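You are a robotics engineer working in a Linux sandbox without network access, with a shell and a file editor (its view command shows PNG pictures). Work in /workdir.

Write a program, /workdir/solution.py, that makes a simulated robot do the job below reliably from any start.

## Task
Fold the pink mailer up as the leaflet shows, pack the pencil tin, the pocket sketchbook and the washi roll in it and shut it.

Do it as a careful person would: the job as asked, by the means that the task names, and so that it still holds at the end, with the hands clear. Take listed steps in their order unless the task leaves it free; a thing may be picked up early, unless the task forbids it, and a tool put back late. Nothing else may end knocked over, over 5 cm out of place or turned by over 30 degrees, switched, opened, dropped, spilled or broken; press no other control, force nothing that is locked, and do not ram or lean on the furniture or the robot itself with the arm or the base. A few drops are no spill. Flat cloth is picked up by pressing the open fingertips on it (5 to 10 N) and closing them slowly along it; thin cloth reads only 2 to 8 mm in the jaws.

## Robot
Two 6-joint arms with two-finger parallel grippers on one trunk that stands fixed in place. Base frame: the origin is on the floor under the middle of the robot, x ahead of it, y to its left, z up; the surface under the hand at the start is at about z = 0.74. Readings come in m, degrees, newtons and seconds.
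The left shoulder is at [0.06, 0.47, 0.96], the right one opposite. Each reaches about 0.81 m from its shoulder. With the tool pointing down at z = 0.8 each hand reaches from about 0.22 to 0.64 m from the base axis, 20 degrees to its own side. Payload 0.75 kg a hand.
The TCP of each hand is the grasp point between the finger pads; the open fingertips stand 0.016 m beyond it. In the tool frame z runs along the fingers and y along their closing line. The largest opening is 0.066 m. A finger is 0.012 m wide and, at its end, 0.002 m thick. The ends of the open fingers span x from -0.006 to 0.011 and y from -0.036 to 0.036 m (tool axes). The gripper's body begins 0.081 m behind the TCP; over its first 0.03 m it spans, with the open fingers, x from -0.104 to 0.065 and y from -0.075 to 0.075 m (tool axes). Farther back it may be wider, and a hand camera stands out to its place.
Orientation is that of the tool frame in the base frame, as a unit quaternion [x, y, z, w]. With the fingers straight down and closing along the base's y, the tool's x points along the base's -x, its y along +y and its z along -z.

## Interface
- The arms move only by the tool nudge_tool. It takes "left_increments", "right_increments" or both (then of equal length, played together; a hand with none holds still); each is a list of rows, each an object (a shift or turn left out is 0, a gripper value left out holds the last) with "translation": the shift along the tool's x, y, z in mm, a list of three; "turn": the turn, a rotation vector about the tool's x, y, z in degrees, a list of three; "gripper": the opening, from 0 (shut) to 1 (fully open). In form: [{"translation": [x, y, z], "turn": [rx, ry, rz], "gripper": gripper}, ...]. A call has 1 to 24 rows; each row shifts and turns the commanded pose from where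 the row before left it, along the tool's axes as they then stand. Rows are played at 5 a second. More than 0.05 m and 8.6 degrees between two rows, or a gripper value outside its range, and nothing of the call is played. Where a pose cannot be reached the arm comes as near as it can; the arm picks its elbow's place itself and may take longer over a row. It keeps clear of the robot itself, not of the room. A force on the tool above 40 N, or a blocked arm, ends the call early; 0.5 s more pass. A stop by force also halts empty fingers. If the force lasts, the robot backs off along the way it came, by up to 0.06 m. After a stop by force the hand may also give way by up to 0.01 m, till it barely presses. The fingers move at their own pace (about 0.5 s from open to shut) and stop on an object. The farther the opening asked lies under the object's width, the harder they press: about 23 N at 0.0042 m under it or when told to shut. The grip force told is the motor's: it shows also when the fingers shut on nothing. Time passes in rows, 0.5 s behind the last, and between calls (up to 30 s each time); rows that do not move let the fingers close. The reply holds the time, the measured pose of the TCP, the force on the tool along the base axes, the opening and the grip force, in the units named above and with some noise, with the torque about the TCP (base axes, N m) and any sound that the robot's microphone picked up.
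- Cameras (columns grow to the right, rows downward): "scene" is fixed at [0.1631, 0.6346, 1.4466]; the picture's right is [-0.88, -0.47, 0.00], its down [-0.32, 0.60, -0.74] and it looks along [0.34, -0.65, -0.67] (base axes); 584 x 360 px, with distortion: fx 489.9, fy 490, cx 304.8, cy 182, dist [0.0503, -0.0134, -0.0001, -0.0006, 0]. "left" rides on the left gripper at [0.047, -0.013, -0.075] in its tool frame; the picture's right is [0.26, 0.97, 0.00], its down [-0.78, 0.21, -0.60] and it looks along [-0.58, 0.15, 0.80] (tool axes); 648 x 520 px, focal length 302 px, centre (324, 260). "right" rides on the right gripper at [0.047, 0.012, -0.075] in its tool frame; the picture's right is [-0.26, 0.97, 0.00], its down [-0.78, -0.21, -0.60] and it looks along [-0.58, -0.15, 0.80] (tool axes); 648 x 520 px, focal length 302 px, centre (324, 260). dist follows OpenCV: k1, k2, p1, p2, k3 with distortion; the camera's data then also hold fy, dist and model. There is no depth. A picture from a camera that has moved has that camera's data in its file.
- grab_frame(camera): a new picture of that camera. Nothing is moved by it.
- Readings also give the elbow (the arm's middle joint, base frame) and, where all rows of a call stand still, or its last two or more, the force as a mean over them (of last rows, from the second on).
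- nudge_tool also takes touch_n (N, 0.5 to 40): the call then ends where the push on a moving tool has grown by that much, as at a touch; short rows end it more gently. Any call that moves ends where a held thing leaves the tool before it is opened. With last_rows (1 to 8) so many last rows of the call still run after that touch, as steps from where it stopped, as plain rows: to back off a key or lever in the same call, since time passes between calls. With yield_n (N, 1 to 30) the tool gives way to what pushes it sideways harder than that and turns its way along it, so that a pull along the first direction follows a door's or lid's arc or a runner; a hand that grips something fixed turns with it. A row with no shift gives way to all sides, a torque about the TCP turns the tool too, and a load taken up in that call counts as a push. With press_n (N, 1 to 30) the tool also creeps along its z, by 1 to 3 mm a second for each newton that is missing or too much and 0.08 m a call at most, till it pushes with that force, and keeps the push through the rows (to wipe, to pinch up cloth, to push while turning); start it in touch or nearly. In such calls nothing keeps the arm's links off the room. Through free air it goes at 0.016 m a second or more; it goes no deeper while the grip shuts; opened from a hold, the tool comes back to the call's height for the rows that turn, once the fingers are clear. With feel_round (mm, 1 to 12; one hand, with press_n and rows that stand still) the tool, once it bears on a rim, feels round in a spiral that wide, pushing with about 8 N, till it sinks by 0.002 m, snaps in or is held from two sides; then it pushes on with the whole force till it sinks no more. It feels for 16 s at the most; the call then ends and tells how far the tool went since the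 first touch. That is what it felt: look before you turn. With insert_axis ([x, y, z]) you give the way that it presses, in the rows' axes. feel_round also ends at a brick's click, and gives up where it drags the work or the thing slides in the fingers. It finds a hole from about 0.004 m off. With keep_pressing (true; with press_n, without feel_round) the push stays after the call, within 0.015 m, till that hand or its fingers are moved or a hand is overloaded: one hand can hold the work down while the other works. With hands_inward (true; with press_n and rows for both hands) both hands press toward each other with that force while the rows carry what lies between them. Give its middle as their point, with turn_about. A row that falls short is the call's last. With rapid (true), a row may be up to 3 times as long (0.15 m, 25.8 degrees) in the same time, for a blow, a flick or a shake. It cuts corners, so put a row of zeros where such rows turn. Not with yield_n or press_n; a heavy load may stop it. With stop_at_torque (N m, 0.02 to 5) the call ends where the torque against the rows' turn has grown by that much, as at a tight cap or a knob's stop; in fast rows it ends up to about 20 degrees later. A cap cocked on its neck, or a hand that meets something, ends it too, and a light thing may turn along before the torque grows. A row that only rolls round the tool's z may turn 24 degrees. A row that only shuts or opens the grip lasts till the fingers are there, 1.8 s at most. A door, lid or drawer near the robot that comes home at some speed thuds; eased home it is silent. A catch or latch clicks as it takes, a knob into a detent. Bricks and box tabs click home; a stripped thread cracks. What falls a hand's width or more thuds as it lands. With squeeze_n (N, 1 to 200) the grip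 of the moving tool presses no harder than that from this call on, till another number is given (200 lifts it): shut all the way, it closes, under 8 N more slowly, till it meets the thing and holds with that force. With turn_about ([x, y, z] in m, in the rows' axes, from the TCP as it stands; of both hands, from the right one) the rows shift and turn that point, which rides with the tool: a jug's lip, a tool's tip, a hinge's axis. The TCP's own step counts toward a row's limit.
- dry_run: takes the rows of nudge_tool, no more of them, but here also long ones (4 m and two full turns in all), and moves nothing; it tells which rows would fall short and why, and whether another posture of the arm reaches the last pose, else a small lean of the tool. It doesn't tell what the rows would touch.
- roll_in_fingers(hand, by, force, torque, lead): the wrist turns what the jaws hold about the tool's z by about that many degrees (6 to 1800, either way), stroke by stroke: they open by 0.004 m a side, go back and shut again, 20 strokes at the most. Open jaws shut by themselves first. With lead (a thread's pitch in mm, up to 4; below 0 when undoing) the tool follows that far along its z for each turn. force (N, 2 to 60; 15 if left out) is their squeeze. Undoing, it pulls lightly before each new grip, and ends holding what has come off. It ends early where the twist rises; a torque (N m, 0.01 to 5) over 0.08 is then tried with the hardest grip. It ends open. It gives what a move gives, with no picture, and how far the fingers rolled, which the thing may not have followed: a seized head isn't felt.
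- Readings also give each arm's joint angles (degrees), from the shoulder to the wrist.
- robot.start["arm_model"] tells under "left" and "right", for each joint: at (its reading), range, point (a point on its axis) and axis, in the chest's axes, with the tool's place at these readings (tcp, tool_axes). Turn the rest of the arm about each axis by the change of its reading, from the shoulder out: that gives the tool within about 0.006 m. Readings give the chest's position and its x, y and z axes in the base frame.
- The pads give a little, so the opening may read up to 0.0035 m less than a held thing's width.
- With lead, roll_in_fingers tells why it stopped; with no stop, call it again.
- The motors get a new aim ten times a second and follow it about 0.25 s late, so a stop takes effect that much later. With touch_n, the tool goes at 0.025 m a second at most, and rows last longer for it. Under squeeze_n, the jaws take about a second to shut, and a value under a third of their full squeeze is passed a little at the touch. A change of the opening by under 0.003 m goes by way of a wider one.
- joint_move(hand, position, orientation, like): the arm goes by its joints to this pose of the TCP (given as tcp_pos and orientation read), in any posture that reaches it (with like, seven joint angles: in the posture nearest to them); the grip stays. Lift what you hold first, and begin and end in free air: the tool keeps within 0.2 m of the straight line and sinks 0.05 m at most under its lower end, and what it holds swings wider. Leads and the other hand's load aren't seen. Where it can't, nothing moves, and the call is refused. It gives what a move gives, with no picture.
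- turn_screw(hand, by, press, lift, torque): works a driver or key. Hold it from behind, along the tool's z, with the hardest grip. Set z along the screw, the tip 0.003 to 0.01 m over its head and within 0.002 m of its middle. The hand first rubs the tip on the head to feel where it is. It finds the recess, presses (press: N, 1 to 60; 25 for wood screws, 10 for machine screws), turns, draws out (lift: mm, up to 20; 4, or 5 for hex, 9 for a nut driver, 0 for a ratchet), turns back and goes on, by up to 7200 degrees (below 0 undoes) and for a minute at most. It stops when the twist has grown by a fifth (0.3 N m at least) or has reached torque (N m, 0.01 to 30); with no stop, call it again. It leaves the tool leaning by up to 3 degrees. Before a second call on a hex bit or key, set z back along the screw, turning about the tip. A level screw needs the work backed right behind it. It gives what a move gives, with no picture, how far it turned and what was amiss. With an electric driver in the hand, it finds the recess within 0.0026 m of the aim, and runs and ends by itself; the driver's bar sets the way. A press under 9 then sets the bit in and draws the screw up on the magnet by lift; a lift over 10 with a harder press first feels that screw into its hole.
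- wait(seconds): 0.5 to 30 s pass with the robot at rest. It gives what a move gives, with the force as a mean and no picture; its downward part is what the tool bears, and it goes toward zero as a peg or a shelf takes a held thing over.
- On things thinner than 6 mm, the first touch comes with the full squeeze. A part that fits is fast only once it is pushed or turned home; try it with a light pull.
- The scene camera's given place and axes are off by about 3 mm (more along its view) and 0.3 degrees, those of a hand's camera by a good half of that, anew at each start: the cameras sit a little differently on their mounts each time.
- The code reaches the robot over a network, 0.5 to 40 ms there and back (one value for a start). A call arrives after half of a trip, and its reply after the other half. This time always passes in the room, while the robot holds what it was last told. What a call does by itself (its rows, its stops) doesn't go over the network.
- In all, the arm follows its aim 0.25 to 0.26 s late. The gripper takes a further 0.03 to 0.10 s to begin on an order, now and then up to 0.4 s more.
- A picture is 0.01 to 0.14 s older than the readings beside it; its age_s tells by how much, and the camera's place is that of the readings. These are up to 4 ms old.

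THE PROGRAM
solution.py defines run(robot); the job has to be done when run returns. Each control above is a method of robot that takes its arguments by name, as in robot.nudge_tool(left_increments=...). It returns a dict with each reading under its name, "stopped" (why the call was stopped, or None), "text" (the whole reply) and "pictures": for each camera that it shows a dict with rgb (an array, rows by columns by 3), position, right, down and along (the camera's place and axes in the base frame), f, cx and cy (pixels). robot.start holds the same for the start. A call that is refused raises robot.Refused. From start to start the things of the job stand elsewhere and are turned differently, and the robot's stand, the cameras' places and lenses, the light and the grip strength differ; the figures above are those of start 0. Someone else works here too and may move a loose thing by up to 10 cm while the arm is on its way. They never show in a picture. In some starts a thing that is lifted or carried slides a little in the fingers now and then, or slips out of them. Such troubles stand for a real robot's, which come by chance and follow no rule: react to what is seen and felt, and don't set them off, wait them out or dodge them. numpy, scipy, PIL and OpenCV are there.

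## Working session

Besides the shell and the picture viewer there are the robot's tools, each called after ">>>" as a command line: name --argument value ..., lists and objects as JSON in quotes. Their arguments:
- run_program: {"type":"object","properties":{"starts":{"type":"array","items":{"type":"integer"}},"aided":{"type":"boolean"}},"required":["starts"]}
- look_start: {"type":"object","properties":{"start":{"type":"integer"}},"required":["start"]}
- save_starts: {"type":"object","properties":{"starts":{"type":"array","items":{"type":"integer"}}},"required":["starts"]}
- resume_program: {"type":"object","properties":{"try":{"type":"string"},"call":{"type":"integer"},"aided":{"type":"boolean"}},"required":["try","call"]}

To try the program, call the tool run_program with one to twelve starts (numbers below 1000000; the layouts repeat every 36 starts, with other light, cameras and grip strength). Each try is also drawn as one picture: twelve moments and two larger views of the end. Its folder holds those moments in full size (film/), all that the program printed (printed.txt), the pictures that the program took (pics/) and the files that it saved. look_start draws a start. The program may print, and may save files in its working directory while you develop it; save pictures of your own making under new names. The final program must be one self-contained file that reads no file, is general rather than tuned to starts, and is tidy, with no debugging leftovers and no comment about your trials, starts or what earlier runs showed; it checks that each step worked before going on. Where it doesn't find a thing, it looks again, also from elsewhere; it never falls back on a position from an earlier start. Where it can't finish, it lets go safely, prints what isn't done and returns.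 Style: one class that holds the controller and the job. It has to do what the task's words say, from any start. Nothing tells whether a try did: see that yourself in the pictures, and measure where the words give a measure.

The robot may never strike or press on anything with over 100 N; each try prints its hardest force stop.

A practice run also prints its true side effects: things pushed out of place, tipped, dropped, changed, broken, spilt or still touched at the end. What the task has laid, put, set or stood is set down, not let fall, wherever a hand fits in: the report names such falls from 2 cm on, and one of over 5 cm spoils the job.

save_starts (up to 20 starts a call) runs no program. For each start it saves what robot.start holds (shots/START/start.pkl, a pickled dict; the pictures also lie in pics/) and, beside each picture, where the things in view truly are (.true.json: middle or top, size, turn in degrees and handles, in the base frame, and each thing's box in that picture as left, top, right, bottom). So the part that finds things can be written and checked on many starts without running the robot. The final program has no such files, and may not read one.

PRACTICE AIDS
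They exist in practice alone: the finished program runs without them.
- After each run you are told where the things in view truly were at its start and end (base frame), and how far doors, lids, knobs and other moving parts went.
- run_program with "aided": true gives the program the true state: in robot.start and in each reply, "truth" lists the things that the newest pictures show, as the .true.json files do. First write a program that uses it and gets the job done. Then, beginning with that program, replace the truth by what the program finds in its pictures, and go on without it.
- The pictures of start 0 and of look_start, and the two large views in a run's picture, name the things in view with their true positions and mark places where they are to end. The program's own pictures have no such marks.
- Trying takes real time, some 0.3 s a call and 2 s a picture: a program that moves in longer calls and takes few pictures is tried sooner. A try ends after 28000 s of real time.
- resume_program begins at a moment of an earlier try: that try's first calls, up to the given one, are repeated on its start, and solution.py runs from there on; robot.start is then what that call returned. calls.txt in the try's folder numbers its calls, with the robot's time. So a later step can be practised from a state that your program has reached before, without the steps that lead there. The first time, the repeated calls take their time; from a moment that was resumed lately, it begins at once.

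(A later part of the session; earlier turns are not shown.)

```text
truly, at the end (base frame, m): pink mailer middle [0.348, -0.001, 0.741], turned -94.0 degrees; pink mailer right wall top middle [0.343, -0.081, 0.805], turned to 78.5 degrees (shut 90.0, open 0.0); pink mailer left wall top middle [0.353, 0.079, 0.805], turned to 89.0 degrees (shut 90.0, open 0.0); pink mailer right outer wall middle [0.343, -0.084, 0.773], turned to 89.7 degrees (shut 90.0, open 0.0); pink mailer left outer wall middle [0.353, 0.082, 0.773], turned to 89.5 degrees (shut 90.0, open 0.0); pink mailer left front ear middle [0.324, 0.081, 0.772], turned to 89.4 degrees (shut 90.0, open 0.0); pink mailer right inner wall middle [0.343, -0.077, 0.775], turned to 100.7 degrees (shut 90.0, open 0.0); pink mailer right front ear middle [0.314, -0.079, 0.772], turned to 89.5 degrees (shut 90.0, open 0.0); pink mailer right lid wing middle [0.347, -0.068, 0.781], turned to 103.0 degrees (shut 90.0, open 0.0); pink mailer left lid wing middle [0.355, 0.067, 0.781], turned to 99.8 degrees (shut 90.0, open 0.0); order board middle [0.552, 0.159, 0.745], turned 98.0 degrees; pink mailer lid middle [0.35, -0.001, 0.804], turned to 91.6 degrees (shut 90.0, open 0.0); pink mailer tuck flap middle [0.3, 0.002, 0.775], turned to 87.8 degrees (shut 90.0, open 0.0); pink mailer front wall middle [0.296, 0.002, 0.773], turned to 89.2 degrees (shut 90.0, open 0.0); pink mailer back wall middle [0.4, -0.004, 0.773], turned to 89.5 degrees (shut 90.0, open 0.0); mailer leaflet middle [0.69, -0.15, 0.873], turned -90.0 degrees
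truly, parts that move: pink mailer back wall turns from 90 (shut) to 0 (open) degrees: -0 at the start, -0.3 to 144.6 on the way, 89.5 at the end; pink mailer front wall turns from 90 (shut) to 0 (open) degrees: 0 at the start, 0 to 141.1 on the way, 89.2 at the end; pink mailer left back ear turns from 90 (shut) to 0 (open) degrees: 0 at the start, -14.2 to 162.9 on the way, 89.5 at the end; pink mailer right back ear turns from 90 (shut) to 0 (open) degrees: 0 at the start, -13.7 to 170.2 on the way, 89.4 at the end; pink mailer left outer wall turns from 90 (shut) to 0 (open) degrees: -0 at the start, -0.2 to 90.5 on the way, 89.5 at the end; pink mailer right outer wall turns from 90 (shut) to 0 (open) degrees: -0 at the start, -0.1 to 90.4 on the way, 89.7 at the end; pink mailer lid turns from 90 (shut) to 0 (open) degrees: -0 at the start, -98.4 to 91.7 on the way, 91.6 at the end; pink mailer left front ear turns from 90 (shut) to 0 (open) degrees: -0 at the start, -7.8 to 169.7 on the way, 89.4 at the end

start 43: the program ran to its end; ended at 1005 s after 570 calls; force stops 0; side effects: none; picture: runs/125_start43/film.png
truly, at the start (base frame, m): pink mailer middle [0.356, -0.08, 0.741], turned -108.0 degrees; pencil tin middle [0.502, 0.269, 0.754], turned -90.0 degrees; pink mailer inside top [0.36, -0.081, 0.743], turned -108.0 degrees; pocket sketchbook middle [0.349, 0.282, 0.754], turned -11.0 degrees; washi roll middle [0.427, 0.276, 0.754], turned -95.0 degrees; order board middle [0.427, 0.276, 0.745], turned -95.0 degrees; pink mailer left inner wall middle [0.413, 0.095, 0.741], turned to -0.0 degrees (shut 90.0, open 0.0); pink mailer front wall middle [0.278, -0.054, 0.741], turned to 0.0 degrees (shut 90.0, open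 0.0); pink mailer left wall top middle [0.402, 0.063, 0.741], turned to -0.0 degrees (shut 90.0, open 0.0); pink mailer left front ear middle [0.31, 0.043, 0.741], turned to -0.0 degrees (shut 90.0, open 0.0); pink mailer right front ear middle [0.247, -0.152, 0.741], turned to -0.0 degrees (shut 90.0, open 0.0); pink mailer left outer wall middle [0.392, 0.03, 0.741], turned to -0.0 degrees (shut 90.0, open 0.0); pink mailer right outer wall middle [0.321, -0.189, 0.741], turned to -0.0 degrees (shut 90.0, open 0.0); pink mailer back wall middle [0.435, -0.105, 0.741], turned to -0.0 degrees (shut 90.0, open 0.0); pink mailer right wall top middle [0.31, -0.222, 0.741], turned to -0.0 degrees (shut 90.0, open 0.0); pink mailer left back ear middle [0.465, -0.007, 0.741], turned to 0.0 degrees (shut 90.0, open 0.0)
truly, at the end (base frame, m): pink mailer middle [0.338, 0.0, 0.741], turned -94.0 degrees; order board middle [0.427, 0.276, 0.745], turned -95.0 degrees; pink mailer right wall top middle [0.333, -0.08, 0.805], turned to 80.3 degrees (shut 90.0, open 0.0); pink mailer left wall top middle [0.344, 0.08, 0.804], turned to 91.2 degrees (shut 90.0, open 0.0); pink mailer right outer wall middle [0.333, -0.083, 0.773], turned to 89.6 degrees (shut 90.0, open 0.0); pink mailer left outer wall middle [0.344, 0.084, 0.773], turned to 89.6 degrees (shut 90.0, open 0.0); pink mailer left front ear middle [0.315, 0.082, 0.772], turned to 89.4 degrees (shut 90.0, open 0.0); pink mailer right inner wall middle [0.333, -0.076, 0.775], turned to 99.0 degrees (shut 90.0, open 0.0); pink mailer right front ear middle [0.303, -0.077, 0.772], turned to 89.4 degrees (shut 90.0, open 0.0); pink mailer left inner wall middle [0.344, 0.077, 0.774], turned to 88.2 degrees (shut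 90.0, open 0.0); pink mailer right lid wing middle [0.336, -0.066, 0.78], turned to 103.0 degrees (shut 90.0, open 0.0); pink mailer left lid wing middle [0.346, 0.068, 0.78], turned to 99.8 degrees (shut 90.0, open 0.0); pink mailer lid middle [0.34, 0.0, 0.802], turned to 92.3 degrees (shut 90.0, open 0.0); pink mailer front wall middle [0.286, 0.004, 0.773], turned to 88.7 degrees (shut 90.0, open 0.0); pink mailer tuck flap middle [0.29, 0.004, 0.772], turned to 87.2 degrees (shut 90.0, open 0.0); pink mailer back wall middle [0.39, -0.003, 0.773], turned to 90.1 degrees (shut 90.0, open 0.0)
truly, parts that move: pink mailer left inner wall turns from 90 (shut) to 0 (open) degrees: -0 at the start, -0 to 109.3 on the way, 88.2 at the end; pink mailer front wall turns from 90 (shut) to 0 (open) degrees: 0 at the start, 0 to 139.2 on the way, 88.7 at the end; pink mailer left wall top turns from 90 (shut) to 0 (open) degrees: -0 at the start, -1.2 to 98.1 on the way, 91.2 at the end; pink mailer left front ear turns from 90 (shut) to 0 (open) degrees: -0 at the start, -5.4 to 167.2 on the way, 89.4 at the end; pink mailer right front ear turns from 90 (shut) to 0 (open) degrees: -0 at the start, -4.9 to 168.9 on the way, 89.4 at the end; pink mailer left outer wall turns from 90 (shut) to 0 (open) degrees: -0 at the start, -0.2 to 90.4 on the way, 89.6 at the end; pink mailer right outer wall turns from 90 (shut) to 0 (open) degrees: -0 at the start, -0.1 to 90.4 on the way, 89.6 at the end; pink mailer back wall turns from 90 (shut) to 0 (open) degrees: -0 at the start, -0.1 to 143.2 on the way, 90.1 at the end

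start 50: the program ran to its end; ended at 1132 s after 615 calls; force stops 0; side effects: none; picture: runs/125_start50/film.png
truly, at the start (base frame, m): pink mailer middle [0.25, 0.024, 0.741], turned -96.0 degrees; pencil tin middle [0.542, 0.284, 0.754], turned -79.0 degrees; pink mailer inside top [0.254, 0.024, 0.743], turned -96.0 degrees; pocket sketchbook middle [0.389, 0.269, 0.754], turned 0.0 degrees; washi roll middle [0.467, 0.276, 0.754], turned -84.0 degrees; pink mailer back wall middle [0.333, 0.016, 0.741], turned to -0.0 degrees (shut 90.0, open 0.0); pink mailer right back ear middle [0.321, -0.086, 0.741], turned to 0.0 degrees (shut 90.0, open 0.0); pink mailer left back ear middle [0.341, 0.118, 0.741], turned to 0.0 degrees (shut 90.0, open 0.0); pink mailer right outer wall middle [0.239, -0.09, 0.741], turned to -0.0 degrees (shut 90.0, open 0.0); pink mailer front wall middle [0.168, 0.032, 0.741], turned to 0.0 degrees (shut 90.0, open 0.0); pink mailer left outer wall middle [0.261, 0.138, 0.741], turned to -0.0 degrees (shut 90.0, open 0.0); pink mailer lid middle [0.414, 0.008, 0.741], turned to -0.0 degrees (shut 90.0, open 0.0); pink mailer right wall top middle [0.235, -0.125, 0.741], turned to -0.0 degrees (shut 90.0, open 0.0); pink mailer right front ear middle [0.159, -0.07, 0.741], turned to -0.0 degrees (shut 90.0, open 0.0); pink mailer right lid wing middle [0.404, -0.087, 0.741], turned to 0.0 degrees (shut 90.0, open 0.0); pink mailer left wall top middle [0.265, 0.173, 0.741], turned to -0.0 degrees (shut 90.0, open 0.0)
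truly, at the end (base frame, m): pink mailer middle [0.349, -0.003, 0.741], turned -94.0 degrees; order board middle [0.467, 0.276, 0.745], turned -84.0 degrees; pink mailer right wall top middle [0.344, -0.083, 0.805], turned to 79.1 degrees (shut 90.0, open 0.0); pink mailer left wall top middle [0.354, 0.077, 0.805], turned to 86.1 degrees (shut 90.0, open 0.0); pink mailer right outer wall middle [0.344, -0.087, 0.773], turned to 89.6 degrees (shut 90.0, open 0.0); pink mailer left outer wall middle [0.355, 0.08, 0.773], turned to 89.6 degrees (shut 90.0, open 0.0); pink mailer right lid wing middle [0.347, -0.075, 0.78], turned to 89.3 degrees (shut 90.0, open 0.0); pink mailer left front ear middle [0.325, 0.079, 0.772], turned to 89.4 degrees (shut 90.0, open 0.0); pink mailer right inner wall middle [0.344, -0.079, 0.775], turned to 100.1 degrees (shut 90.0, open 0.0); pink mailer right front ear middle [0.315, -0.081, 0.772], turned to 89.5 degrees (shut 90.0, open 0.0); pink mailer left inner wall middle [0.354, 0.073, 0.774], turned to 93.3 degrees (shut 90.0, open 0.0); pink mailer left lid wing middle [0.356, 0.065, 0.781], turned to 99.9 degrees (shut 90.0, open 0.0); pink mailer lid middle [0.351, -0.003, 0.803], turned to 91.5 degrees (shut 90.0, open 0.0); pink mailer tuck flap middle [0.301, 0.0, 0.774], turned to 88.0 degrees (shut 90.0, open 0.0); pink mailer front wall middle [0.297, 0.0, 0.773], turned to 89.2 degrees (shut 90.0, open 0.0); pink mailer back wall middle [0.401, -0.006, 0.773], turned to 89.9 degrees (shut 90.0, open 0.0)
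truly, parts that move: pink mailer back wall turns from 90 (shut) to 0 (open) degrees: -0 at the start, -0.1 to 144.6 on the way, 89.9 at the end; pink mailer right back ear turns from 90 (shut) to 0 (open) degrees: 0 at the start, -14 to 169.3 on the way, 89.4 at the end; pink mailer left back ear turns from 90 (shut) to 0 (open) degrees: 0 at the start, -14.5 to 162.4 on the way, 89.5 at the end; pink mailer right outer wall turns from 90 (shut) to 0 (open) degrees: -0 at the start, -0.3 to 90.4 on the way, 89.6 at the end; pink mailer front wall turns from 90 (shut) to 0 (open) degrees: 0 at the start, 0 to 139.1 on the way, 89.2 at the end; pink mailer left outer wall turns from 90 (shut) to 0 (open) degrees: -0 at the start, -0.2 to 90.5 on the way, 89.6 at the end; pink mailer lid turns from 90 (shut) to 0 (open) degrees: -0 at the start, -96.6 to 91.6 on the way, 91.5 at the end; pink mailer right wall top turns from 90 (shut) to 0 (open) degrees: -0 at the start, -0.8 to 89.5 on the way, 79.1 at the end

start 48: the program ran to its end; ended at 1136 s after 629 calls; force stops 0; side effects: none; picture: runs/125_start48/film.png
truly, at the start (base frame, m): pink mailer middle [0.282, -0.12, 0.741], turned -103.0 degrees; pencil tin middle [0.495, 0.2, 0.754], turned -91.0 degrees; pink mailer inside top [0.286, -0.121, 0.743], turned -103.0 degrees; pocket sketchbook middle [0.342, 0.216, 0.754], turned -12.0 degrees; washi roll middle [0.419, 0.208, 0.754], turned -96.0 degrees; order board middle [0.419, 0.208, 0.745], turned -96.0 degrees; pink mailer back wall middle [0.363, -0.138, 0.741], turned to -0.0 degrees (shut 90.0, open 0.0); pink mailer left back ear middle [0.384, -0.037, 0.741], turned to 0.0 degrees (shut 90.0, open 0.0);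 pink mailer left outer wall middle [0.307, -0.008, 0.741], turned to -0.0 degrees (shut 90.0, open 0.0); pink mailer lid middle [0.442, -0.156, 0.741], turned to -0.0 degrees (shut 90.0, open 0.0); pink mailer left lid wing middle [0.463, -0.063, 0.741], turned to 0.0 degrees (shut 90.0, open 0.0); pink mailer left wall top middle [0.314, 0.026, 0.741], turned to -0.0 degrees (shut 90.0, open 0.0); pink mailer right back ear middle [0.339, -0.238, 0.741], turned to 0.0 degrees (shut 90.0, open 0.0); pink mailer front wall middle [0.201, -0.102, 0.741], turned to 0.0 degrees (shut 90.0, open 0.0); pink mailer left front ear middle [0.225, -0.002, 0.741], turned to -0.0 degrees (shut 90.0, open 0.0); pink mailer right outer wall middle [0.257, -0.232, 0.741], turned to -0.0 degrees (shut 90.0, open 0.0)
truly, at the end (base frame, m): pink mailer middle [0.352, -0.003, 0.741], turned -94.0 degrees; order board middle [0.419, 0.208, 0.745], turned -96.0 degrees; pink mailer right wall top middle [0.346, -0.083, 0.805], turned to 78.9 degrees (shut 90.0, open 0.0); pink mailer left wall top middle [0.358, 0.077, 0.805], turned to 87.5 degrees (shut 90.0, open 0.0); pink mailer right outer wall middle [0.345, -0.086, 0.773], turned to 89.6 degrees (shut 90.0, open 0.0); pink mailer left outer wall middle [0.358, 0.081, 0.773], turned to 89.6 degrees (shut 90.0, open 0.0); pink mailer right inner wall middle [0.346, -0.079, 0.775], turned to 100.3 degrees (shut 90.0, open 0.0); pink mailer right front ear middle [0.317, -0.08, 0.772], turned to 89.5 degrees (shut 90.0, open 0.0); pink mailer right lid wing middle [0.35, -0.069, 0.781], turned to 103.1 degrees (shut 90.0, open 0.0); pink mailer left inner wall middle [0.357, 0.074, 0.774], turned to 91.9 degrees (shut 90.0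, open 0.0); pink mailer left lid wing middle [0.36, 0.065, 0.78], turned to 99.9 degrees (shut 90.0, open 0.0); pink mailer lid middle [0.354, -0.003, 0.803], turned to 92.2 degrees (shut 90.0, open 0.0); pink mailer tuck flap middle [0.304, 0.001, 0.774], turned to 87.3 degrees (shut 90.0, open 0.0); pink mailer front wall middle [0.3, 0.001, 0.773], turned to 89.2 degrees (shut 90.0, open 0.0); pink mailer back wall middle [0.403, -0.007, 0.773], turned to 89.5 degrees (shut 90.0, open 0.0)
truly, parts that move: pink mailer back wall turns from 90 (shut) to 0 (open) degrees: -0 at the start, -0 to 144.8 on the way, 89.5 at the end; pink mailer left back ear turns from 90 (shut) to 0 (open) degrees: 0 at the start, -14.9 to 159.9 on the way, 89.5 at the end; pink mailer left outer wall turns from 90 (shut) to 0 (open) degrees: -0 at the start, -0.1 to 90.3 on the way, 89.6 at the end; pink mailer lid turns from 90 (shut) to 0 (open) degrees: -0 at the start, -99.3 to 92.2 on the way, 92.2 at the end; pink mailer left lid wing turns from 90 (shut) to 0 (open) degrees: 0 at the start, 0 to 172 on the way, 99.9 at the end; pink mailer left wall top turns from 90 (shut) to 0 (open) degrees: -0 at the start, -1.1 to 93.4 on the way, 87.5 at the end; pink mailer right back ear turns from 90 (shut) to 0 (open) degrees: 0 at the start, -14.4 to 168.9 on the way, 89.4 at the end; pink mailer front wall turns from 90 (shut) to 0 (open) degrees: 0 at the start, 0 to 139.5 on the way, 89.2 at the end

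start 69: the program ran to its end; ended at 1079 s after 613 calls; force stops 0; side effects: none; picture: runs/125_start69/film.png
truly, at the start (base frame, m): pink mailer middle [0.419, -0.182, 0.741], turned -94.0 degrees; pencil tin middle [0.609, 0.12, 0.754], turned -88.0 degrees; pink mailer inside top [0.423, -0.183, 0.743], turned -94.0 degrees; pocket sketchbook middle [0.455, 0.129, 0.754], turned -9.0 degrees; washi roll middle [0.533, 0.125, 0.754], turned -93.0 degrees; pink mailer front wall middle [0.336, -0.176, 0.741], turned to 0.0 degrees (shut 90.0, open 0.0); pink mailer right front ear middle [0.33, -0.279, 0.741], turned to -0.0 degrees (shut 90.0, open 0.0); pink mailer right outer wall middle [0.411, -0.297, 0.741], turned to -0.0 degrees (shut 90.0, open 0.0); pink mailer left front ear middle [0.345, -0.074, 0.741], turned to -0.0 degrees (shut 90.0, open 0.0); pink mailer back wall middle [0.502, -0.188, 0.741], turned to -0.0 degrees (shut 90.0, open 0.0); pink mailer left outer wall middle [0.427, -0.068, 0.741], turned to -0.0 degrees (shut 90.0, open 0.0); pink mailer right wall top middle [0.408, -0.332, 0.741], turned to -0.0 degrees (shut 90.0, open 0.0); pink mailer right back ear middle [0.493, -0.291, 0.741], turned to 0.0 degrees (shut 90.0, open 0.0); pink mailer left wall top middle [0.43, -0.033, 0.741], turned to -0.0 degrees (shut 90.0, open 0.0); pink mailer left back ear middle [0.508, -0.086, 0.741], turned to 0.0 degrees (shut 90.0, open 0.0); pink mailer right inner wall middle [0.406, -0.366, 0.741], turned to -0.0 degrees (shut 90.0, open 0.0)
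truly, at the end (base frame, m): pink mailer middle [0.316, -0.028, 0.741], turned -116.0 degrees; pink mailer right wall top middle [0.281, -0.101, 0.804], turned to 93.3 degrees (shut 90.0, open 0.0); pink mailer right outer wall middle [0.279, -0.104, 0.773], turned to 89.6 degrees (shut 90.0, open 0.0); pink mailer right lid wing middle [0.286, -0.095, 0.779], turned to 89.1 degrees (shut 90.0, open 0.0); pink mailer right inner wall middle [0.282, -0.097, 0.773], turned to 86.0 degrees (shut 90.0, open 0.0); pink mailer left wall top middle [0.35, 0.044, 0.804], turned to 93.7 degrees (shut 90.0, open 0.0); pink mailer right front ear middle [0.253, -0.087, 0.773], turned to 89.4 degrees (shut 90.0, open 0.0); pink mailer left front ear middle [0.322, 0.057, 0.773], turned to 89.4 degrees (shut 90.0, open 0.0); pink mailer left outer wall middle [0.352, 0.047, 0.773], turned to 89.6 degrees (shut 90.0, open 0.0); pink mailer lid middle [0.317, -0.029, 0.802], turned to 91.9 degrees (shut 90.0, open 0.0); pink mailer back wall middle [0.362, -0.051, 0.773], turned to 90.4 degrees (shut 90.0, open 0.0); pink mailer left inner wall middle [0.349, 0.04, 0.773], turned to 85.6 degrees (shut 90.0, open 0.0); pink mailer left lid wing middle [0.347, 0.032, 0.78], turned to 99.9 degrees (shut 90.0, open 0.0); order board middle [0.531, 0.144, 0.745], turned -102.0 degrees; pink mailer tuck flap middle [0.272, -0.007, 0.772], turned to 87.5 degrees (shut 90.0, open 0.0); pink mailer front wall middle [0.267, -0.005, 0.773], turned to 86.0 degrees (shut 90.0, open 0.0)
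truly, parts that move: pink mailer front wall turns from 90 (shut) to 0 (open) degrees: 0 at the start, 0 to 140.8 on the way, 86 at the end; pink mailer right front ear turns from 90 (shut) to 0 (open) degrees: -0 at the start, -6.8 to 172 on the way, 89.4 at the end; pink mailer right outer wall turns from 90 (shut) to 0 (open) degrees: -0 at the start, -0.1 to 90.4 on the way, 89.6 at the end; pink mailer left front ear turns from 90 (shut) to 0 (open) degrees: -0 at the start, -7.4 to 171.2 on the way, 89.4 at the end; pink mailer back wall turns from 90 (shut) to 0 (open) degrees: -0 at the start, -0.1 to 144 on the way, 90.4 at the end; pink mailer left outer wall turns from 90 (shut) to 0 (open) degrees: -0 at the start, -0.1 to 90.4 on the way, 89.6 at the end; pink mailer right wall top turns from 90 (shut) to 0 (open) degrees: -0 at the start, -0.9 to 95.1 on the way, 93.3 at the end; pink mailer right back ear turns from 90 (shut) to 0 (open) degrees: 0 at the start, -12.7 to 172 on the way, 89.5 at the end

start 51: the program ran to its end; ended at 1226 s after 656 calls; force stops 0; side effects: none; picture: runs/125_start51/film.png
truly, at the start (base frame, m): pink mailer middle [0.382, -0.197, 0.741], turned -13.0 degrees; pencil tin middle [0.634, 0.116, 0.754], turned -93.0 degrees; pink mailer inside top [0.383, -0.193, 0.743], turned -13.0 degrees; pocket sketchbook middle [0.481, 0.137, 0.754], turned -14.0 degrees; washi roll middle [0.559, 0.126, 0.754], turned -98.0 degrees; pink mailer right outer wall middle [0.494, -0.223, 0.741], turned to -0.0 degrees (shut 90.0, open 0.0); pink mailer right front ear middle [0.463, -0.3, 0.741], turned to -0.0 degrees (shut 90.0, open 0.0); pink mailer right wall top middle [0.528, -0.231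, 0.741], turned to -0.0 degrees (shut 90.0, open 0.0); pink mailer front wall middle [0.363, -0.277, 0.741], turned to 0.0 degrees (shut 90.0, open 0.0); pink mailer right back ear middle [0.501, -0.141, 0.741], turned to 0.0 degrees (shut 90.0, open 0.0); pink mailer right inner wall middle [0.561, -0.239, 0.741], turned to -0.0 degrees (shut 90.0, open 0.0); pink mailer back wall middle [0.401, -0.116, 0.741], turned to -0.0 degrees (shut 90.0, open 0.0); pink mailer left front ear middle [0.263, -0.252, 0.741], turned to -0.0 degrees (shut 90.0, open 0.0); pink mailer left outer wall middle [0.27, -0.17, 0.741], turned to -0.0 degrees (shut 90.0, open 0.0); pink mailer right lid wing middle [0.513, -0.059, 0.741], turned to 0.0 degrees (shut 90.0, open 0.0); pink mailer left back ear middle [0.301, -0.094, 0.741], turned to 0.0 degrees (shut 90.0, open 0.0)
truly, at the end (base frame, m): pink mailer right wall top middle [0.349, -0.082, 0.805], turned to 79.6 degrees (shut 90.0, open 0.0); pink mailer left wall top middle [0.356, 0.079, 0.805], turned to 85.0 degrees (shut 90.0, open 0.0); pink mailer right outer wall middle [0.348, -0.085, 0.773], turned to 89.6 degrees (shut 90.0, open 0.0); pink mailer left outer wall middle [0.357, 0.082, 0.773], turned to 89.6 degrees (shut 90.0, open 0.0); pink mailer right inner wall middle [0.349, -0.078, 0.775], turned to 99.7 degrees (shut 90.0, open 0.0); pink mailer left inner wall middle [0.356, 0.075, 0.774], turned to 94.4 degrees (shut 90.0, open 0.0); pink mailer right lid wing middle [0.351, -0.068, 0.78], turned to 103.0 degrees (shut 90.0, open 0.0); pink mailer left lid wing middle [0.358, 0.066, 0.78], turned to 99.8 degrees (shut 90.0, open 0.0); pink mailer lid middle [0.353, -0.001, 0.802], turned to 91.7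 degrees (shut 90.0, open 0.0); order board middle [0.559, 0.127, 0.745], turned -98.0 degrees; pink mailer front wall middle [0.301, 0.001, 0.773], turned to 89.2 degrees (shut 90.0, open 0.0); pink mailer back wall middle [0.403, -0.004, 0.773], turned to 91.0 degrees (shut 90.0, open 0.0); mailer leaflet middle [0.735, -0.235, 0.873], turned -85.0 degrees
truly, parts that move: pink mailer right outer wall turns from 90 (shut) to 0 (open) degrees: -0 at the start, -0.3 to 90.1 on the way, 89.6 at the end; pink mailer right front ear turns from 90 (shut) to 0 (open) degrees: -0 at the start, -6.8 to 171 on the way, 89.5 at the end; pink mailer right wall top turns from 90 (shut) to 0 (open) degrees: -0 at the start, -0.7 to 89 on the way, 79.6 at the end; pink mailer front wall turns from 90 (shut) to 0 (open) degrees: 0 at the start, 0 to 140.6 on the way, 89.2 at the end; pink mailer right back ear turns from 90 (shut) to 0 (open) degrees: 0 at the start, -13.2 to 164.5 on the way, 89.5 at the end; pink mailer right inner wall turns from 90 (shut) to 0 (open) degrees: -0 at the start, -0 to 110.2 on the way, 99.7 at the end; pink mailer back wall turns from 90 (shut) to 0 (open) degrees: -0 at the start, -0.1 to 144.2 on the way, 91 at the end; pink mailer left front ear turns from 90 (shut) to 0 (open) degrees: -0 at the start, -7.3 to 167.4 on the way, 89.4 at the end

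start 58: the program ran to its end; ended at 1086 s after 605 calls; force stops 0; side effects: none; picture: runs/125_start58/film.png
truly, at the start (base frame, m): pink mailer middle [0.297, -0.231, 0.741], turned -93.0 degrees; pencil tin middle [0.458, 0.115, 0.754], turned -85.0 degrees; pink mailer inside top [0.301, -0.231, 0.743], turned -93.0 degrees; pocket sketchbook middle [0.304, 0.115, 0.754], turned -6.0 degrees; washi roll middle [0.382, 0.115, 0.754], turned -90.0 degrees; pink mailer right lid wing middle [0.456, -0.336, 0.741], turned to 0.0 degrees (shut 90.0, open 0.0); pink mailer lid middle [0.462, -0.241, 0.741], turned to -0.0 degrees (shut 90.0, open 0.0); pink mailer right back ear middle [0.373, -0.338, 0.741], turned to 0.0 degrees (shut 90.0, open 0.0); pink mailer back wall middle [0.38, -0.236, 0.741], turned to -0.0 degrees (shut 90.0, open 0.0); pink mailer tuck flap middle [0.539, -0.246, 0.741], turned to -0.0 degrees (shut 90.0, open 0.0); pink mailer right outer wall middle [0.291, -0.346, 0.741], turned to -0.0 degrees (shut 90.0, open 0.0); pink mailer left lid wing middle [0.467, -0.146, 0.741], turned to 0.0 degrees (shut 90.0, open 0.0); pink mailer right wall top middle [0.289, -0.381, 0.741], turned to -0.0 degrees (shut 90.0, open 0.0); pink mailer right inner wall middle [0.286, -0.415, 0.741], turned to -0.0 degrees (shut 90.0, open 0.0); mailer leaflet middle [0.691, -0.208, 0.873], turned -87.0 degrees; order board middle [0.382, 0.115, 0.745], turned -90.0 degrees
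truly, at the end (base frame, m): pink mailer middle [0.346, -0.058, 0.741], turned -94.0 degrees; pink mailer inside top [0.35, -0.058, 0.743], turned -94.0 degrees; pink mailer right wall top middle [0.34, -0.138, 0.805], turned to 80.2 degrees (shut 90.0, open 0.0); pink mailer right outer wall middle [0.34, -0.141, 0.773], turned to 89.6 degrees (shut 90.0, open 0.0); pink mailer right inner wall middle [0.34, -0.134, 0.775], turned to 99.0 degrees (shut 90.0, open 0.0); pink mailer right front ear middle [0.311, -0.136, 0.772], turned to 89.5 degrees (shut 90.0, open 0.0); pink mailer right lid wing middle [0.344, -0.125, 0.781], turned to 103.2 degrees (shut 90.0, open 0.0); pink mailer lid middle [0.348, -0.058, 0.803], turned to 91.7 degrees (shut 90.0, open 0.0); order board middle [0.382, 0.115, 0.745], turned -90.0 degrees; pink mailer tuck flap middle [0.298, -0.054, 0.774], turned to 87.8 degrees (shut 90.0, open 0.0); pink mailer back wall middle [0.397, -0.062, 0.773], turned to 90.0 degrees (shut 90.0, open 0.0); pink mailer front wall middle [0.294, -0.054, 0.773], turned to 89.2 degrees (shut 90.0, open 0.0); pink mailer left wall top middle [0.352, 0.022, 0.805], turned to 89.9 degrees (shut 90.0, open 0.0); pink mailer left outer wall middle [0.352, 0.026, 0.773], turned to 89.6 degrees (shut 90.0, open 0.0); pink mailer left inner wall middle [0.352, 0.018, 0.774], turned to 89.4 degrees (shut 90.0, open 0.0); pink mailer left lid wing middle [0.353, 0.01, 0.78], turned to 99.9 degrees (shut 90.0, open 0.0)
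truly, parts that move: pink mailer right lid wing turns from 90 (shut) to 0 (open) degrees: 0 at the start, -2.8 to 172 on the way, 103.2 at the end; pink mailer lid turns from 90 (shut) to 0 (open) degrees: -0 at the start, -97.2 to 91.8 on the way, 91.7 at the end; pink mailer right back ear turns from 90 (shut) to 0 (open) degrees: 0 at the start, -13.9 to 171.5 on the way, 89.4 at the end; pink mailer back wall turns from 90 (shut) to 0 (open) degrees: -0 at the start, -0 to 144.8 on the way, 90 at the end; pink mailer tuck flap turns from 90 (shut) to 0 (open) degrees: -0 at the start, -0.3 to 138 on the way, 87.8 at the end; pink mailer right outer wall turns from 90 (shut) to 0 (open) degrees: -0 at the start, -0.2 to 90 on the way, 89.6 at the end; pink mailer left lid wing turns from 90 (shut) to 0 (open) degrees: 0 at the start, 0 to 172 on the way, 99.9 at the end; pink mailer right wall top turns from 90 (shut) to 0 (open) degrees: -0 at the start, -0.9 to 92.4 on the way, 80.2 at the end
```

```bash
cd /workdir; for n in $(ls -d runs/125_start* | sed 's/.*start//'); do echo "== $n"; grep -a "TROUBLE\|AGAIN\|HALT\|STOP\|SLIPPED\|FINISHED\|Error" runs/125_start$n/out.txt | head -20; done
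```

```text
== 36
147 TROUBLE the right arm fell short
606 FINISHED
== 37
72 TROUBLE no flap to slide the mailer by
364 STOP row 1 (left hand): the held thing left the tool; the commanded pose is now
623 FINISHED
== 43
568 FINISHED
== 48
96 TROUBLE the right arm fell short
627 FINISHED
== 50
332 STOP row 1 (left hand): the held thing left the tool; the commanded pose is now
429 TROUBLE a finger stands on the pencil tin
517 TROUBLE no flap to slide the mailer by
522 TROUBLE no flap to slide the mailer by
613 FINISHED
== 51
653 FINISHED
== 58
603 FINISHED
== 60
555 FINISHED
== 65
343 STOP row 1 (left hand): the held thing left the tool; the commanded pose is now
344 STOP row 1 (left hand): the held thing left the tool; the commanded pose is now
582 FINISHED
== 67
203 TROUBLE the right arm fell short
625 FINISHED
== 69
592 STOP row 20 (right hand): the held thing left the tool; the commanded pose is n
596 TROUBLE the right arm fell short
611 FINISHED
== 70
469 TROUBLE a finger stands on the pocket sketchbook
628 FINISHED
```

```bash
cd /workdir; ./f 125_start70 | tail -120
```

```text
37 calibrated [-0.8 0.1 -0.3 2.1 -1. -1.3] [0.4 0.1 -0.2 -0.6 -1.2 -1.6]
46 survey 0.0 187.7 565.6 [363.7 123.2] -88.1
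61 (291,-218,-116) d(5,2,1) LIW=13
66 pinched 2.2 [0.4 -0.1 -0.5]
74 (276,-181,-91) d(1,-4,-1) LIW=28
88 (275,-180,-91) d(-0,-1,-0) RIW=14
101 (274,-176,-91) d(-4,-1,1) RLW=22
111 pressed [1.4 1.9 0.7] [0.3 -3.5 -2.5]
119 (263,-179,-95) d(2,-11,-5) BW=40 L=2 RLW=24
128 pressed [0.7 8. 13. ] [-2.4 -0.4 -1.4]
136 (263,-179,-95) d(1,0,-0) BW=71 L=3 LBE=-2 RBE=-4 RLW=23 RIW=17
143 pinched 1.7 [-0.3 0.4 1. ]
151 (371,-167,-90) d(-3,-2,0) RIW=21
166 (372,-166,-90) d(-0,0,-0) FW=17
174 pressed [-0.4 -0.9 -0.2] [-2.8 2.5 -1. ]
182 (378,-166,-87) d(-0,7,3) FW=70
195 pressed [-0.6 -4.1 -0.5] [0.7 0.3 0.3]
203 (379,-166,-87) d(-0,0,0) FW=57 LFE=92
211 pressed [-0.2 -2.2 -1.2] [-2.9 0.1 -2.6]
219 (378,-165,-87) d(-1,-1,0) FW=54 LFE=85 RFE=92
230 pressed [-2. 2.4 0.4] [-0.1 0.9 0.2]
238 (378,-164,-87) d(-1,0,-0) BW=59 LBE=84
248 pressed [2.2 2. -0.1] [-2.1 0.8 -1.6]
256 (379,-164,-87) d(-0,0,-0) BW=61 RBE=89
268 pressed [-1.1 0.4 -0.4] [-0.2 1. 0.3]
276 (379,-162,-87) d(-1,1,-0) LOW=40 LWT=1 LIW=24
283 pinched 2.1 [-1.5 -1. 1. ]
291 (347,-85,-90) d(-0,2,-0) LOW=35 RIW=20
295 braced 116 0.0 [1.3 1.1 -0.3]
301 (333,-88,-92) d(4,-14,-2) FW=70 RFE=87
306 braced 116 0.1 [-1.4 2.9 1.7]
312 (338,-91,-89) d(2,5,3) BW=72
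317 braced 116 22.5 [-0.6 0.4 1.5]
322 (338,-92,-89) d(1,-0,0) FW=92 BW=80 RLW=12
323 braced trim -5.0 7.6 22.9 [1.3 2.7 0.2]
327 (338,-92,-89) d(-0,0,-0) FW=84 BW=88 RBE=87 RLW=19
328 braced trim 3.3 -0.3 21.7 [-0.1 1.6 1.5]
332 (338,-92,-89) d(0,0,0) FW=86 BW=86 L=-4 RLW=25
335 lid [1.6 -0.6 3.9]
340 (338,-91,-89) d(-1,0,0) FW=87 BW=86 L=-51 RLW=20
346 rolled 32.4 [-1.1 2.8 1.3]
348 released 13.6 [1.5 2.6 2.5]
350 released 8.7 [1.6 1. 0.2]
350 seat 2.7 [-80. 0. 32.] [0. 64.3 -76.6] [-76. 36. 68.5] [-51.2 -13.7 -84.8] [-85.9 8.2 50.5]
354 seated free 8.7 9.2
363 seated 0 25 30.1 [-1.3 -1.7 -0.5]
364 NOTE heard: click
364 seated gap 12.5 13.1 0.1
374 (338,-93,-89) d(2,-0,-0) FW=83 BW=82 LOW=90 LWT=86 LIW=94 RFE=92 RLW=24
381 pinched 1.7 [0.8 -0.6 -0.9]
389 (338,-51,-90) d(1,-2,-0) FW=83
398 pressed [-2.1 -1.9 -0.7] [0.4 0.4 -1.5]
406 (339,-52,-90) d(1,1,-0) ROW=44 RWT=-6 RIW=27
414 rolled 32.4 [0.5 -0.6 -0.4]
416 released 8.4 [-1.9 -0.5 1.5]
416 seat 3.3 [80. 8. 32.] [0. 71.9 -69.5] [76. 24. 68.5] [51.2 -13.7 -84.8] [85.9 8.2 50.5]
420 seated free 8.8 20.6
431 NOTE heard: click
431 seated 0 28 30.7 [-2.4 -1.1 -5.8]
440 (337,-51,-90) d(-1,-2,0) ROW=90 RWT=86 RIW=94
443 pack pencil tin 4.3 [49.6 6.5 -86.6] [-14.7 34.2 -92.8]
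446 again 2.1 [-0.5 2.7 0. ]
450 gripped 33.0 [1.9 0.9 0.5]
457 put 33.0 [-0.4 -3.1 -1.4]
465 pack pocket sketchbook 5.4 [-2.4 -34.1 -94. ] [10.2 34.2 -93.4]
467 again 2.2 [0.5 -0.8 0. ]
469 TROUBLE a finger stands on the pocket sketchbook
476 (336,-52,-90) d(1,-1,-0) 
479 pack pocket sketchbook 6.0 [-3.5 -34. -94. ] [10.2 34.2 -93.4]
482 again 1.8 [0.2 -0.7 0. ]
485 gripped 48.7 [-0. -1.2 0.2]
491 put 48.7 [0.5 -1.5 -0.7]
499 pack washi roll 6.0 [9. 14.9 -98.5] [10.7 17.4 -97.9]
501 again 1.7 [-0.6 0.3 0. ]
505 gripped 43.1 [0.9 2.2 -0.5]
510 put 43.1 [0.3 -1.5 -1.5]
520 (337,-52,-90) d(1,1,0) 
526 pinched 1.7 [0. -1.2 -2.1]
535 (294,-51,-90) d(1,-1,0) FW=83
542 lid held 1.8 [0.2 0.2 -1.4]
549 pinched 2.1 [0.5 -0.4 -1. ]
551 bent 2.2 [1.2 3. 1.6]
560 wing pressed 7.9 [8.9 6.1 -2.8]
567 wing pressed 9.0 [-8.2 7.9 -2.3]
576 (292,-48,-91) d(-3,-1,-1) L=-51 TF=72 LLW=101 RLW=105
582 pinched 1.9 [0.9 -2.2 -1.4]
591 (348,-50,-94) d(1,-2,0) FW=83
602 lowered [-0.5 1.5 1. ]
607 (349,-49,-94) d(-1,1,-0) L=16
607 (349,-49,-94) d(-1,1,-0) L=16
611 (347,-49,-94) d(0,-1,1) L=20
617 on lid [1.3 8.7 7.1]
618 shut 44.7 [1.5 7.2 6.4]
628 (348,-51,-94) d(2,1,0) L=88 TF=99
628 FINISHED
```

```bash
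cd /workdir; cat src/d_steps.py
```

```text
    # ------------------------------------------------------------ the job

    def attempt(self, what, done, action, *moved, tries=3):
        """Acts, looks at the moved creases and acts again till a step is done; without what, the job goes on even if it is not."""
        trouble = 'it did not hold'
        for _ in range(tries):
            if done():
                return
            self.mark(what)
            try:
                moved = action() or moved
                self.let_go()
            except Halt as halt:
                trouble = halt
                self.say('TROUBLE', halt)
                self.back_off()
            self.look(*moved)
        if what and not done():
            raise Halt(f'{what}: {trouble}')

    def spot(self, wanted, fold, room=12, aside=14, firm=1):
        """The nearest pose, turned alike, at which the card lies on the table, clear of the robot, the tray and the leaflet.

        A shift to or from the robot counts firm times as much as one to the side.
        """
        poses, shifts = panel_poses(fold), corners(np.arange(-150, 101, 5), np.arange(-150, 151, 5), [0])
        card = apply(wanted, thinned(np.concatenate([apply(poses[name], panel_points(name)) for name in PANELS]), 12))
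        low, raised, back = card[card[:, 2] < TABLE + 35], card[card[:, 2] > TABLE + 8], shifts @ self.ahead
        lacks = [3 * (self.front + 5 - (apply(wanted, panel_points('base')) @ self.ahead).min() - back),
                 3 * (PLATFORM[0] + 8 - raised[:, 0].min(initial=np.inf) - shifts[:, 0]),
                 [2 * (aside - beyond(self.tray, low + shift).min()) for shift in shifts],
                 room + back - min(self.from_leaflet(card + side * room * wanted[:3, 0]).min() for side in (-1, 1))]
        return frame(p=shifts[(np.maximum(lacks, 0).sum(0) + norm(shifts * [firm, 1, 1], axis=1) / 5).argmin()]) @ wanted

    def place(self, x, y, yaw=-90, fold=None, room=12, firm=1, tries=3):
        """Slides the mailer to where both arms can work on it, with room behind it even when the creases go as far as fold."""
        to = self.spot(planar(x, y, yaw), {**self.fold, **(fold or {})}, room, firm=firm)

        def slide():
            turn = min(65, apart(self.box, to)[1])
            return self.slide([self.spot(between(self.box, to, t), self.fold, 12, 14 + .4 * turn) for t in np.linspace(0, 1, 7)[1:-1]] + [to])

        self.say('place', to[:2, 3])
        self.attempt(None, lambda: np.less(apart(self.box, to), (12, 4)).all(), slide, tries=tries)

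    def fold_to(self, name, least, action, *moved, tries=3):
        self.attempt(f'folding the {name}', lambda: self.fold[name] > least, action, name, *moved, tries=tries)

    def start_fold(self, name):
        self.fold_to(name, 11, lambda: self.start(name), tries=6)

    def raise_walls(self):
        flaps = sorted(('right inner wall', 'front wall', 'left inner wall'), key=lambda name: (self.box[:3, :3] @ PANELS[name].out) @ [.2, 1, 0])
        if self.fold['back wall'] < 8:
            first = next((name for name in flaps if self.fold[name] > 11 or self.nip(name)[0] > 4), flaps[0])
            for name in dict.fromkeys((first, 'right inner wall')):
                self.start_fold(name)
                self.place(370, -110, tries=2)
            for name in 'left inner wall', 'right lid wing', 'front wall':
                if name != 'front wall' or self.nip(name)[0] > 4:
                    self.start_fold(name)
        spots = [(-20, 0), (-40, 0), (-60, 0), (-60, -25), (-105, -10)]
        self.fold_to('back wall', 30, lambda: self.lift('right', 'back wall', 'right lid wing', [(103, 196.5)], 108, spots, 1.5), 'lid', 'right lid wing')
        self.fold_to('back wall', 62, self.bend_back_wall, 'lid', 'right lid wing')
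        self.place(373, -110, firm=4)
        self.start_fold('front wall')
        edges, spots = [(24, -114.3), (44, -114.3), (62, -114.3)], [(-25, 30), (-45, 30), (-60, 25), (-100, 20)]
        self.fold_to('front wall', 65, lambda: self.lift('right', 'front wall', 'front wall', edges, 144, spots, 3, 22))

    def fold_ears(self):
        for end, hand in itertools.product(ENDS, HANDS):
            self.fold_to(f'{hand} {end} ear', 72, lambda: self.swing(hand, end), f'{end} wall')

    def stand_walls(self, hand):
        """Holds the front and back walls upright by their ears, with the lid bent back."""
        for end, wall in zip(ENDS, WALLS):
            self.attempt(None, lambda: self.fold[wall] > 64, lambda: self.brace(hand, end), wall, tries=2)
        for least in 83, 81, 77:
            self.brace(hand, *ENDS)
            self.look(*WALLS)
            for _ in range(2):
                if 70 < min(map(self.fold.get, WALLS)) < 84.5 or 90 < max(map(self.fold.get, WALLS)):
                    self.trim_walls(hand)
                    self.look(*WALLS)
            if self.fold['lid'] > -30 and min(map(self.fold.get, WALLS)) > least:
                self.open_lid(OTHER[hand], -100)
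                self.look('lid', *WALLS)
            if self.fold['lid'] < -30 and min(map(self.fold.get, WALLS)) > least:
                return
            self.let_go()
            self.look(*WALLS)
        raise Halt('the walls did not come upright')

    def roll_wall(self, hand):
        s, first, (outer, top, inner, *_) = SIDE[hand], not self.latched, [f'{hand} {part}' for part in SIDE_WALL]
        spots = [(-20 * s, 0), (-40 * s, 0), (0, 0)] if first else [(-80 * s, y, 66) for y in (0, -20, 20)]

        def roll():
            if first:
                self.stand_walls(OTHER[hand])
            ways = self.roll_over(hand, () if first else spots)
            if norm(self.miss(hand)) < 14:
                self.seat(hand)
            if hand not in self.latched:
                self.move(hand, ways[::-1], 55)
                self.fold.update({outer: 51., top: 38., inner: 66.})

        self.fold_to(outer, 35, lambda: self.lift(hand, outer, inner, [(214 * s, -20)], 100, spots, 1.5, 16), top, inner)
        if first:
            self.place(345, -50, fold={'back wall': 85, 'lid': -90})
        self.attempt(f'locking the {hand} wall', lambda: hand in self.latched, roll, outer, top, inner)
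        if first:
            self.place(340, 0)

    def is_packed(self, name):
        return beyond(Place(self.box, (122, 80)), self.places[name].pose[:3, 3]) < 0

    def packing_place(self):
        """Where the mailer should stand for the left hand to get both at the things and into it."""
        box, rated = self.box, []
        for x, y in (340, 0), (340, -45), (295, -30), (295, -70), (260, -70), (295, -105), (260, -110), (260, -150):
            self.box = self.spot(planar(x, y, -90), self.fold, 60)
            rooms = [self.pick_and_put('left', name)[0] for name in THINGS if name not in self.packed]
            rated.append((sum(min(0, room - 1.5) for room in rooms), *self.box[:2, 3]))
            if not rated[-1][0]:
                break
        self.box = box
        self.say('packing place', np.array(rated).ravel())
        return max(rated, key=lambda rating: rating[0])[1:]

    def pack_things(self):
        self.place(*self.packing_place())
        for name in THINGS:
            self.mark(name)
            for _ in range(7):
                self.find(name)
                if self.is_packed(name):
                    break
                try:
                    self.pack(name)
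                except Halt:
                    self.say('TROUBLE', sys.exc_info()[1])
                    self.back_off()
                    self.look()
            else:
                raise Halt(f'packing the {name}')
            self.packed.append(name)
        self.look()

    def fold_lid_flaps(self):
        def fold():
            self.hold_lid('left')
            if self.fold['tuck flap'] < 50:
                self.bend('right', 'tuck flap', 'tuck flap', [243], 140)
            self.fold_wing('right')
            self.fold_wing('left')

        self.place(340, 0, room=125)
        self.attempt('folding the lid\'s flaps', lambda: self.fold['tuck flap'] > 50 and min(self.fold[name] for name in LID[2:]) > 78, fold, *LID)

    def shut(self):
        def close():
            if self.fold['lid'] < 10:
                self.lower_lid('right')
                self.look('lid')
            self.tuck('right')

        if self.fold['lid'] < 10:
            self.place(350, 0, -94)
        for what, least in (None, 177), ('shutting the lid', 174):
            self.attempt(what, lambda: self.fold['back wall'] + self.fold['lid'] > least, close, 'lid', 'tuck flap', tries=2)

    def steps(self):
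        return [('find the mailer and the things', self.prepare), ('raise the front and back walls', self.raise_walls),
                ('fold the ears in', self.fold_ears), ('roll the left wall over', lambda: self.roll_wall('left')),
                ('roll the right wall over', lambda: self.roll_wall('right')), ('pack the things', self.pack_things),
                ('fold the lid\'s wings and flap', self.fold_lid_flaps), ('shut the lid', self.shut)]

    def prepare(self):
        self.find_mailer()
        self.survey(self.calibrate())

    def persist(self, step):
        """Takes a step up again from what is seen where it came to a halt."""
        for left in 2, 1, 0:
            try:
                if left < 2:
                    self.back_off()
                    if self.tray:
                        self.look()
                return step()
            except (Halt, ValueError, self.robot.Refused):
                self.say('AGAIN', repr(sys.exc_info()[1])[:90])
                if not left:
                    raise

    def withdraw(self):
        for _ in range(3):
            with contextlib.suppress(Halt, ValueError, self.robot.Refused):
                self.back_off()
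                for hand in HANDS:
                    self.travel(hand, self.parked(hand))
                return

    def run(self):
        steps = self.steps()
        try:
            while steps:
                self.persist(steps[0][1])
                del steps[0]
        except (Halt, ValueError, self.robot.Refused) as trouble:
            print(f'Stopped at {trouble}. Not done: ' + '; '.join(name for name, _ in steps))
        self.withdraw()


def run(robot):
    Packer(robot).run()
```

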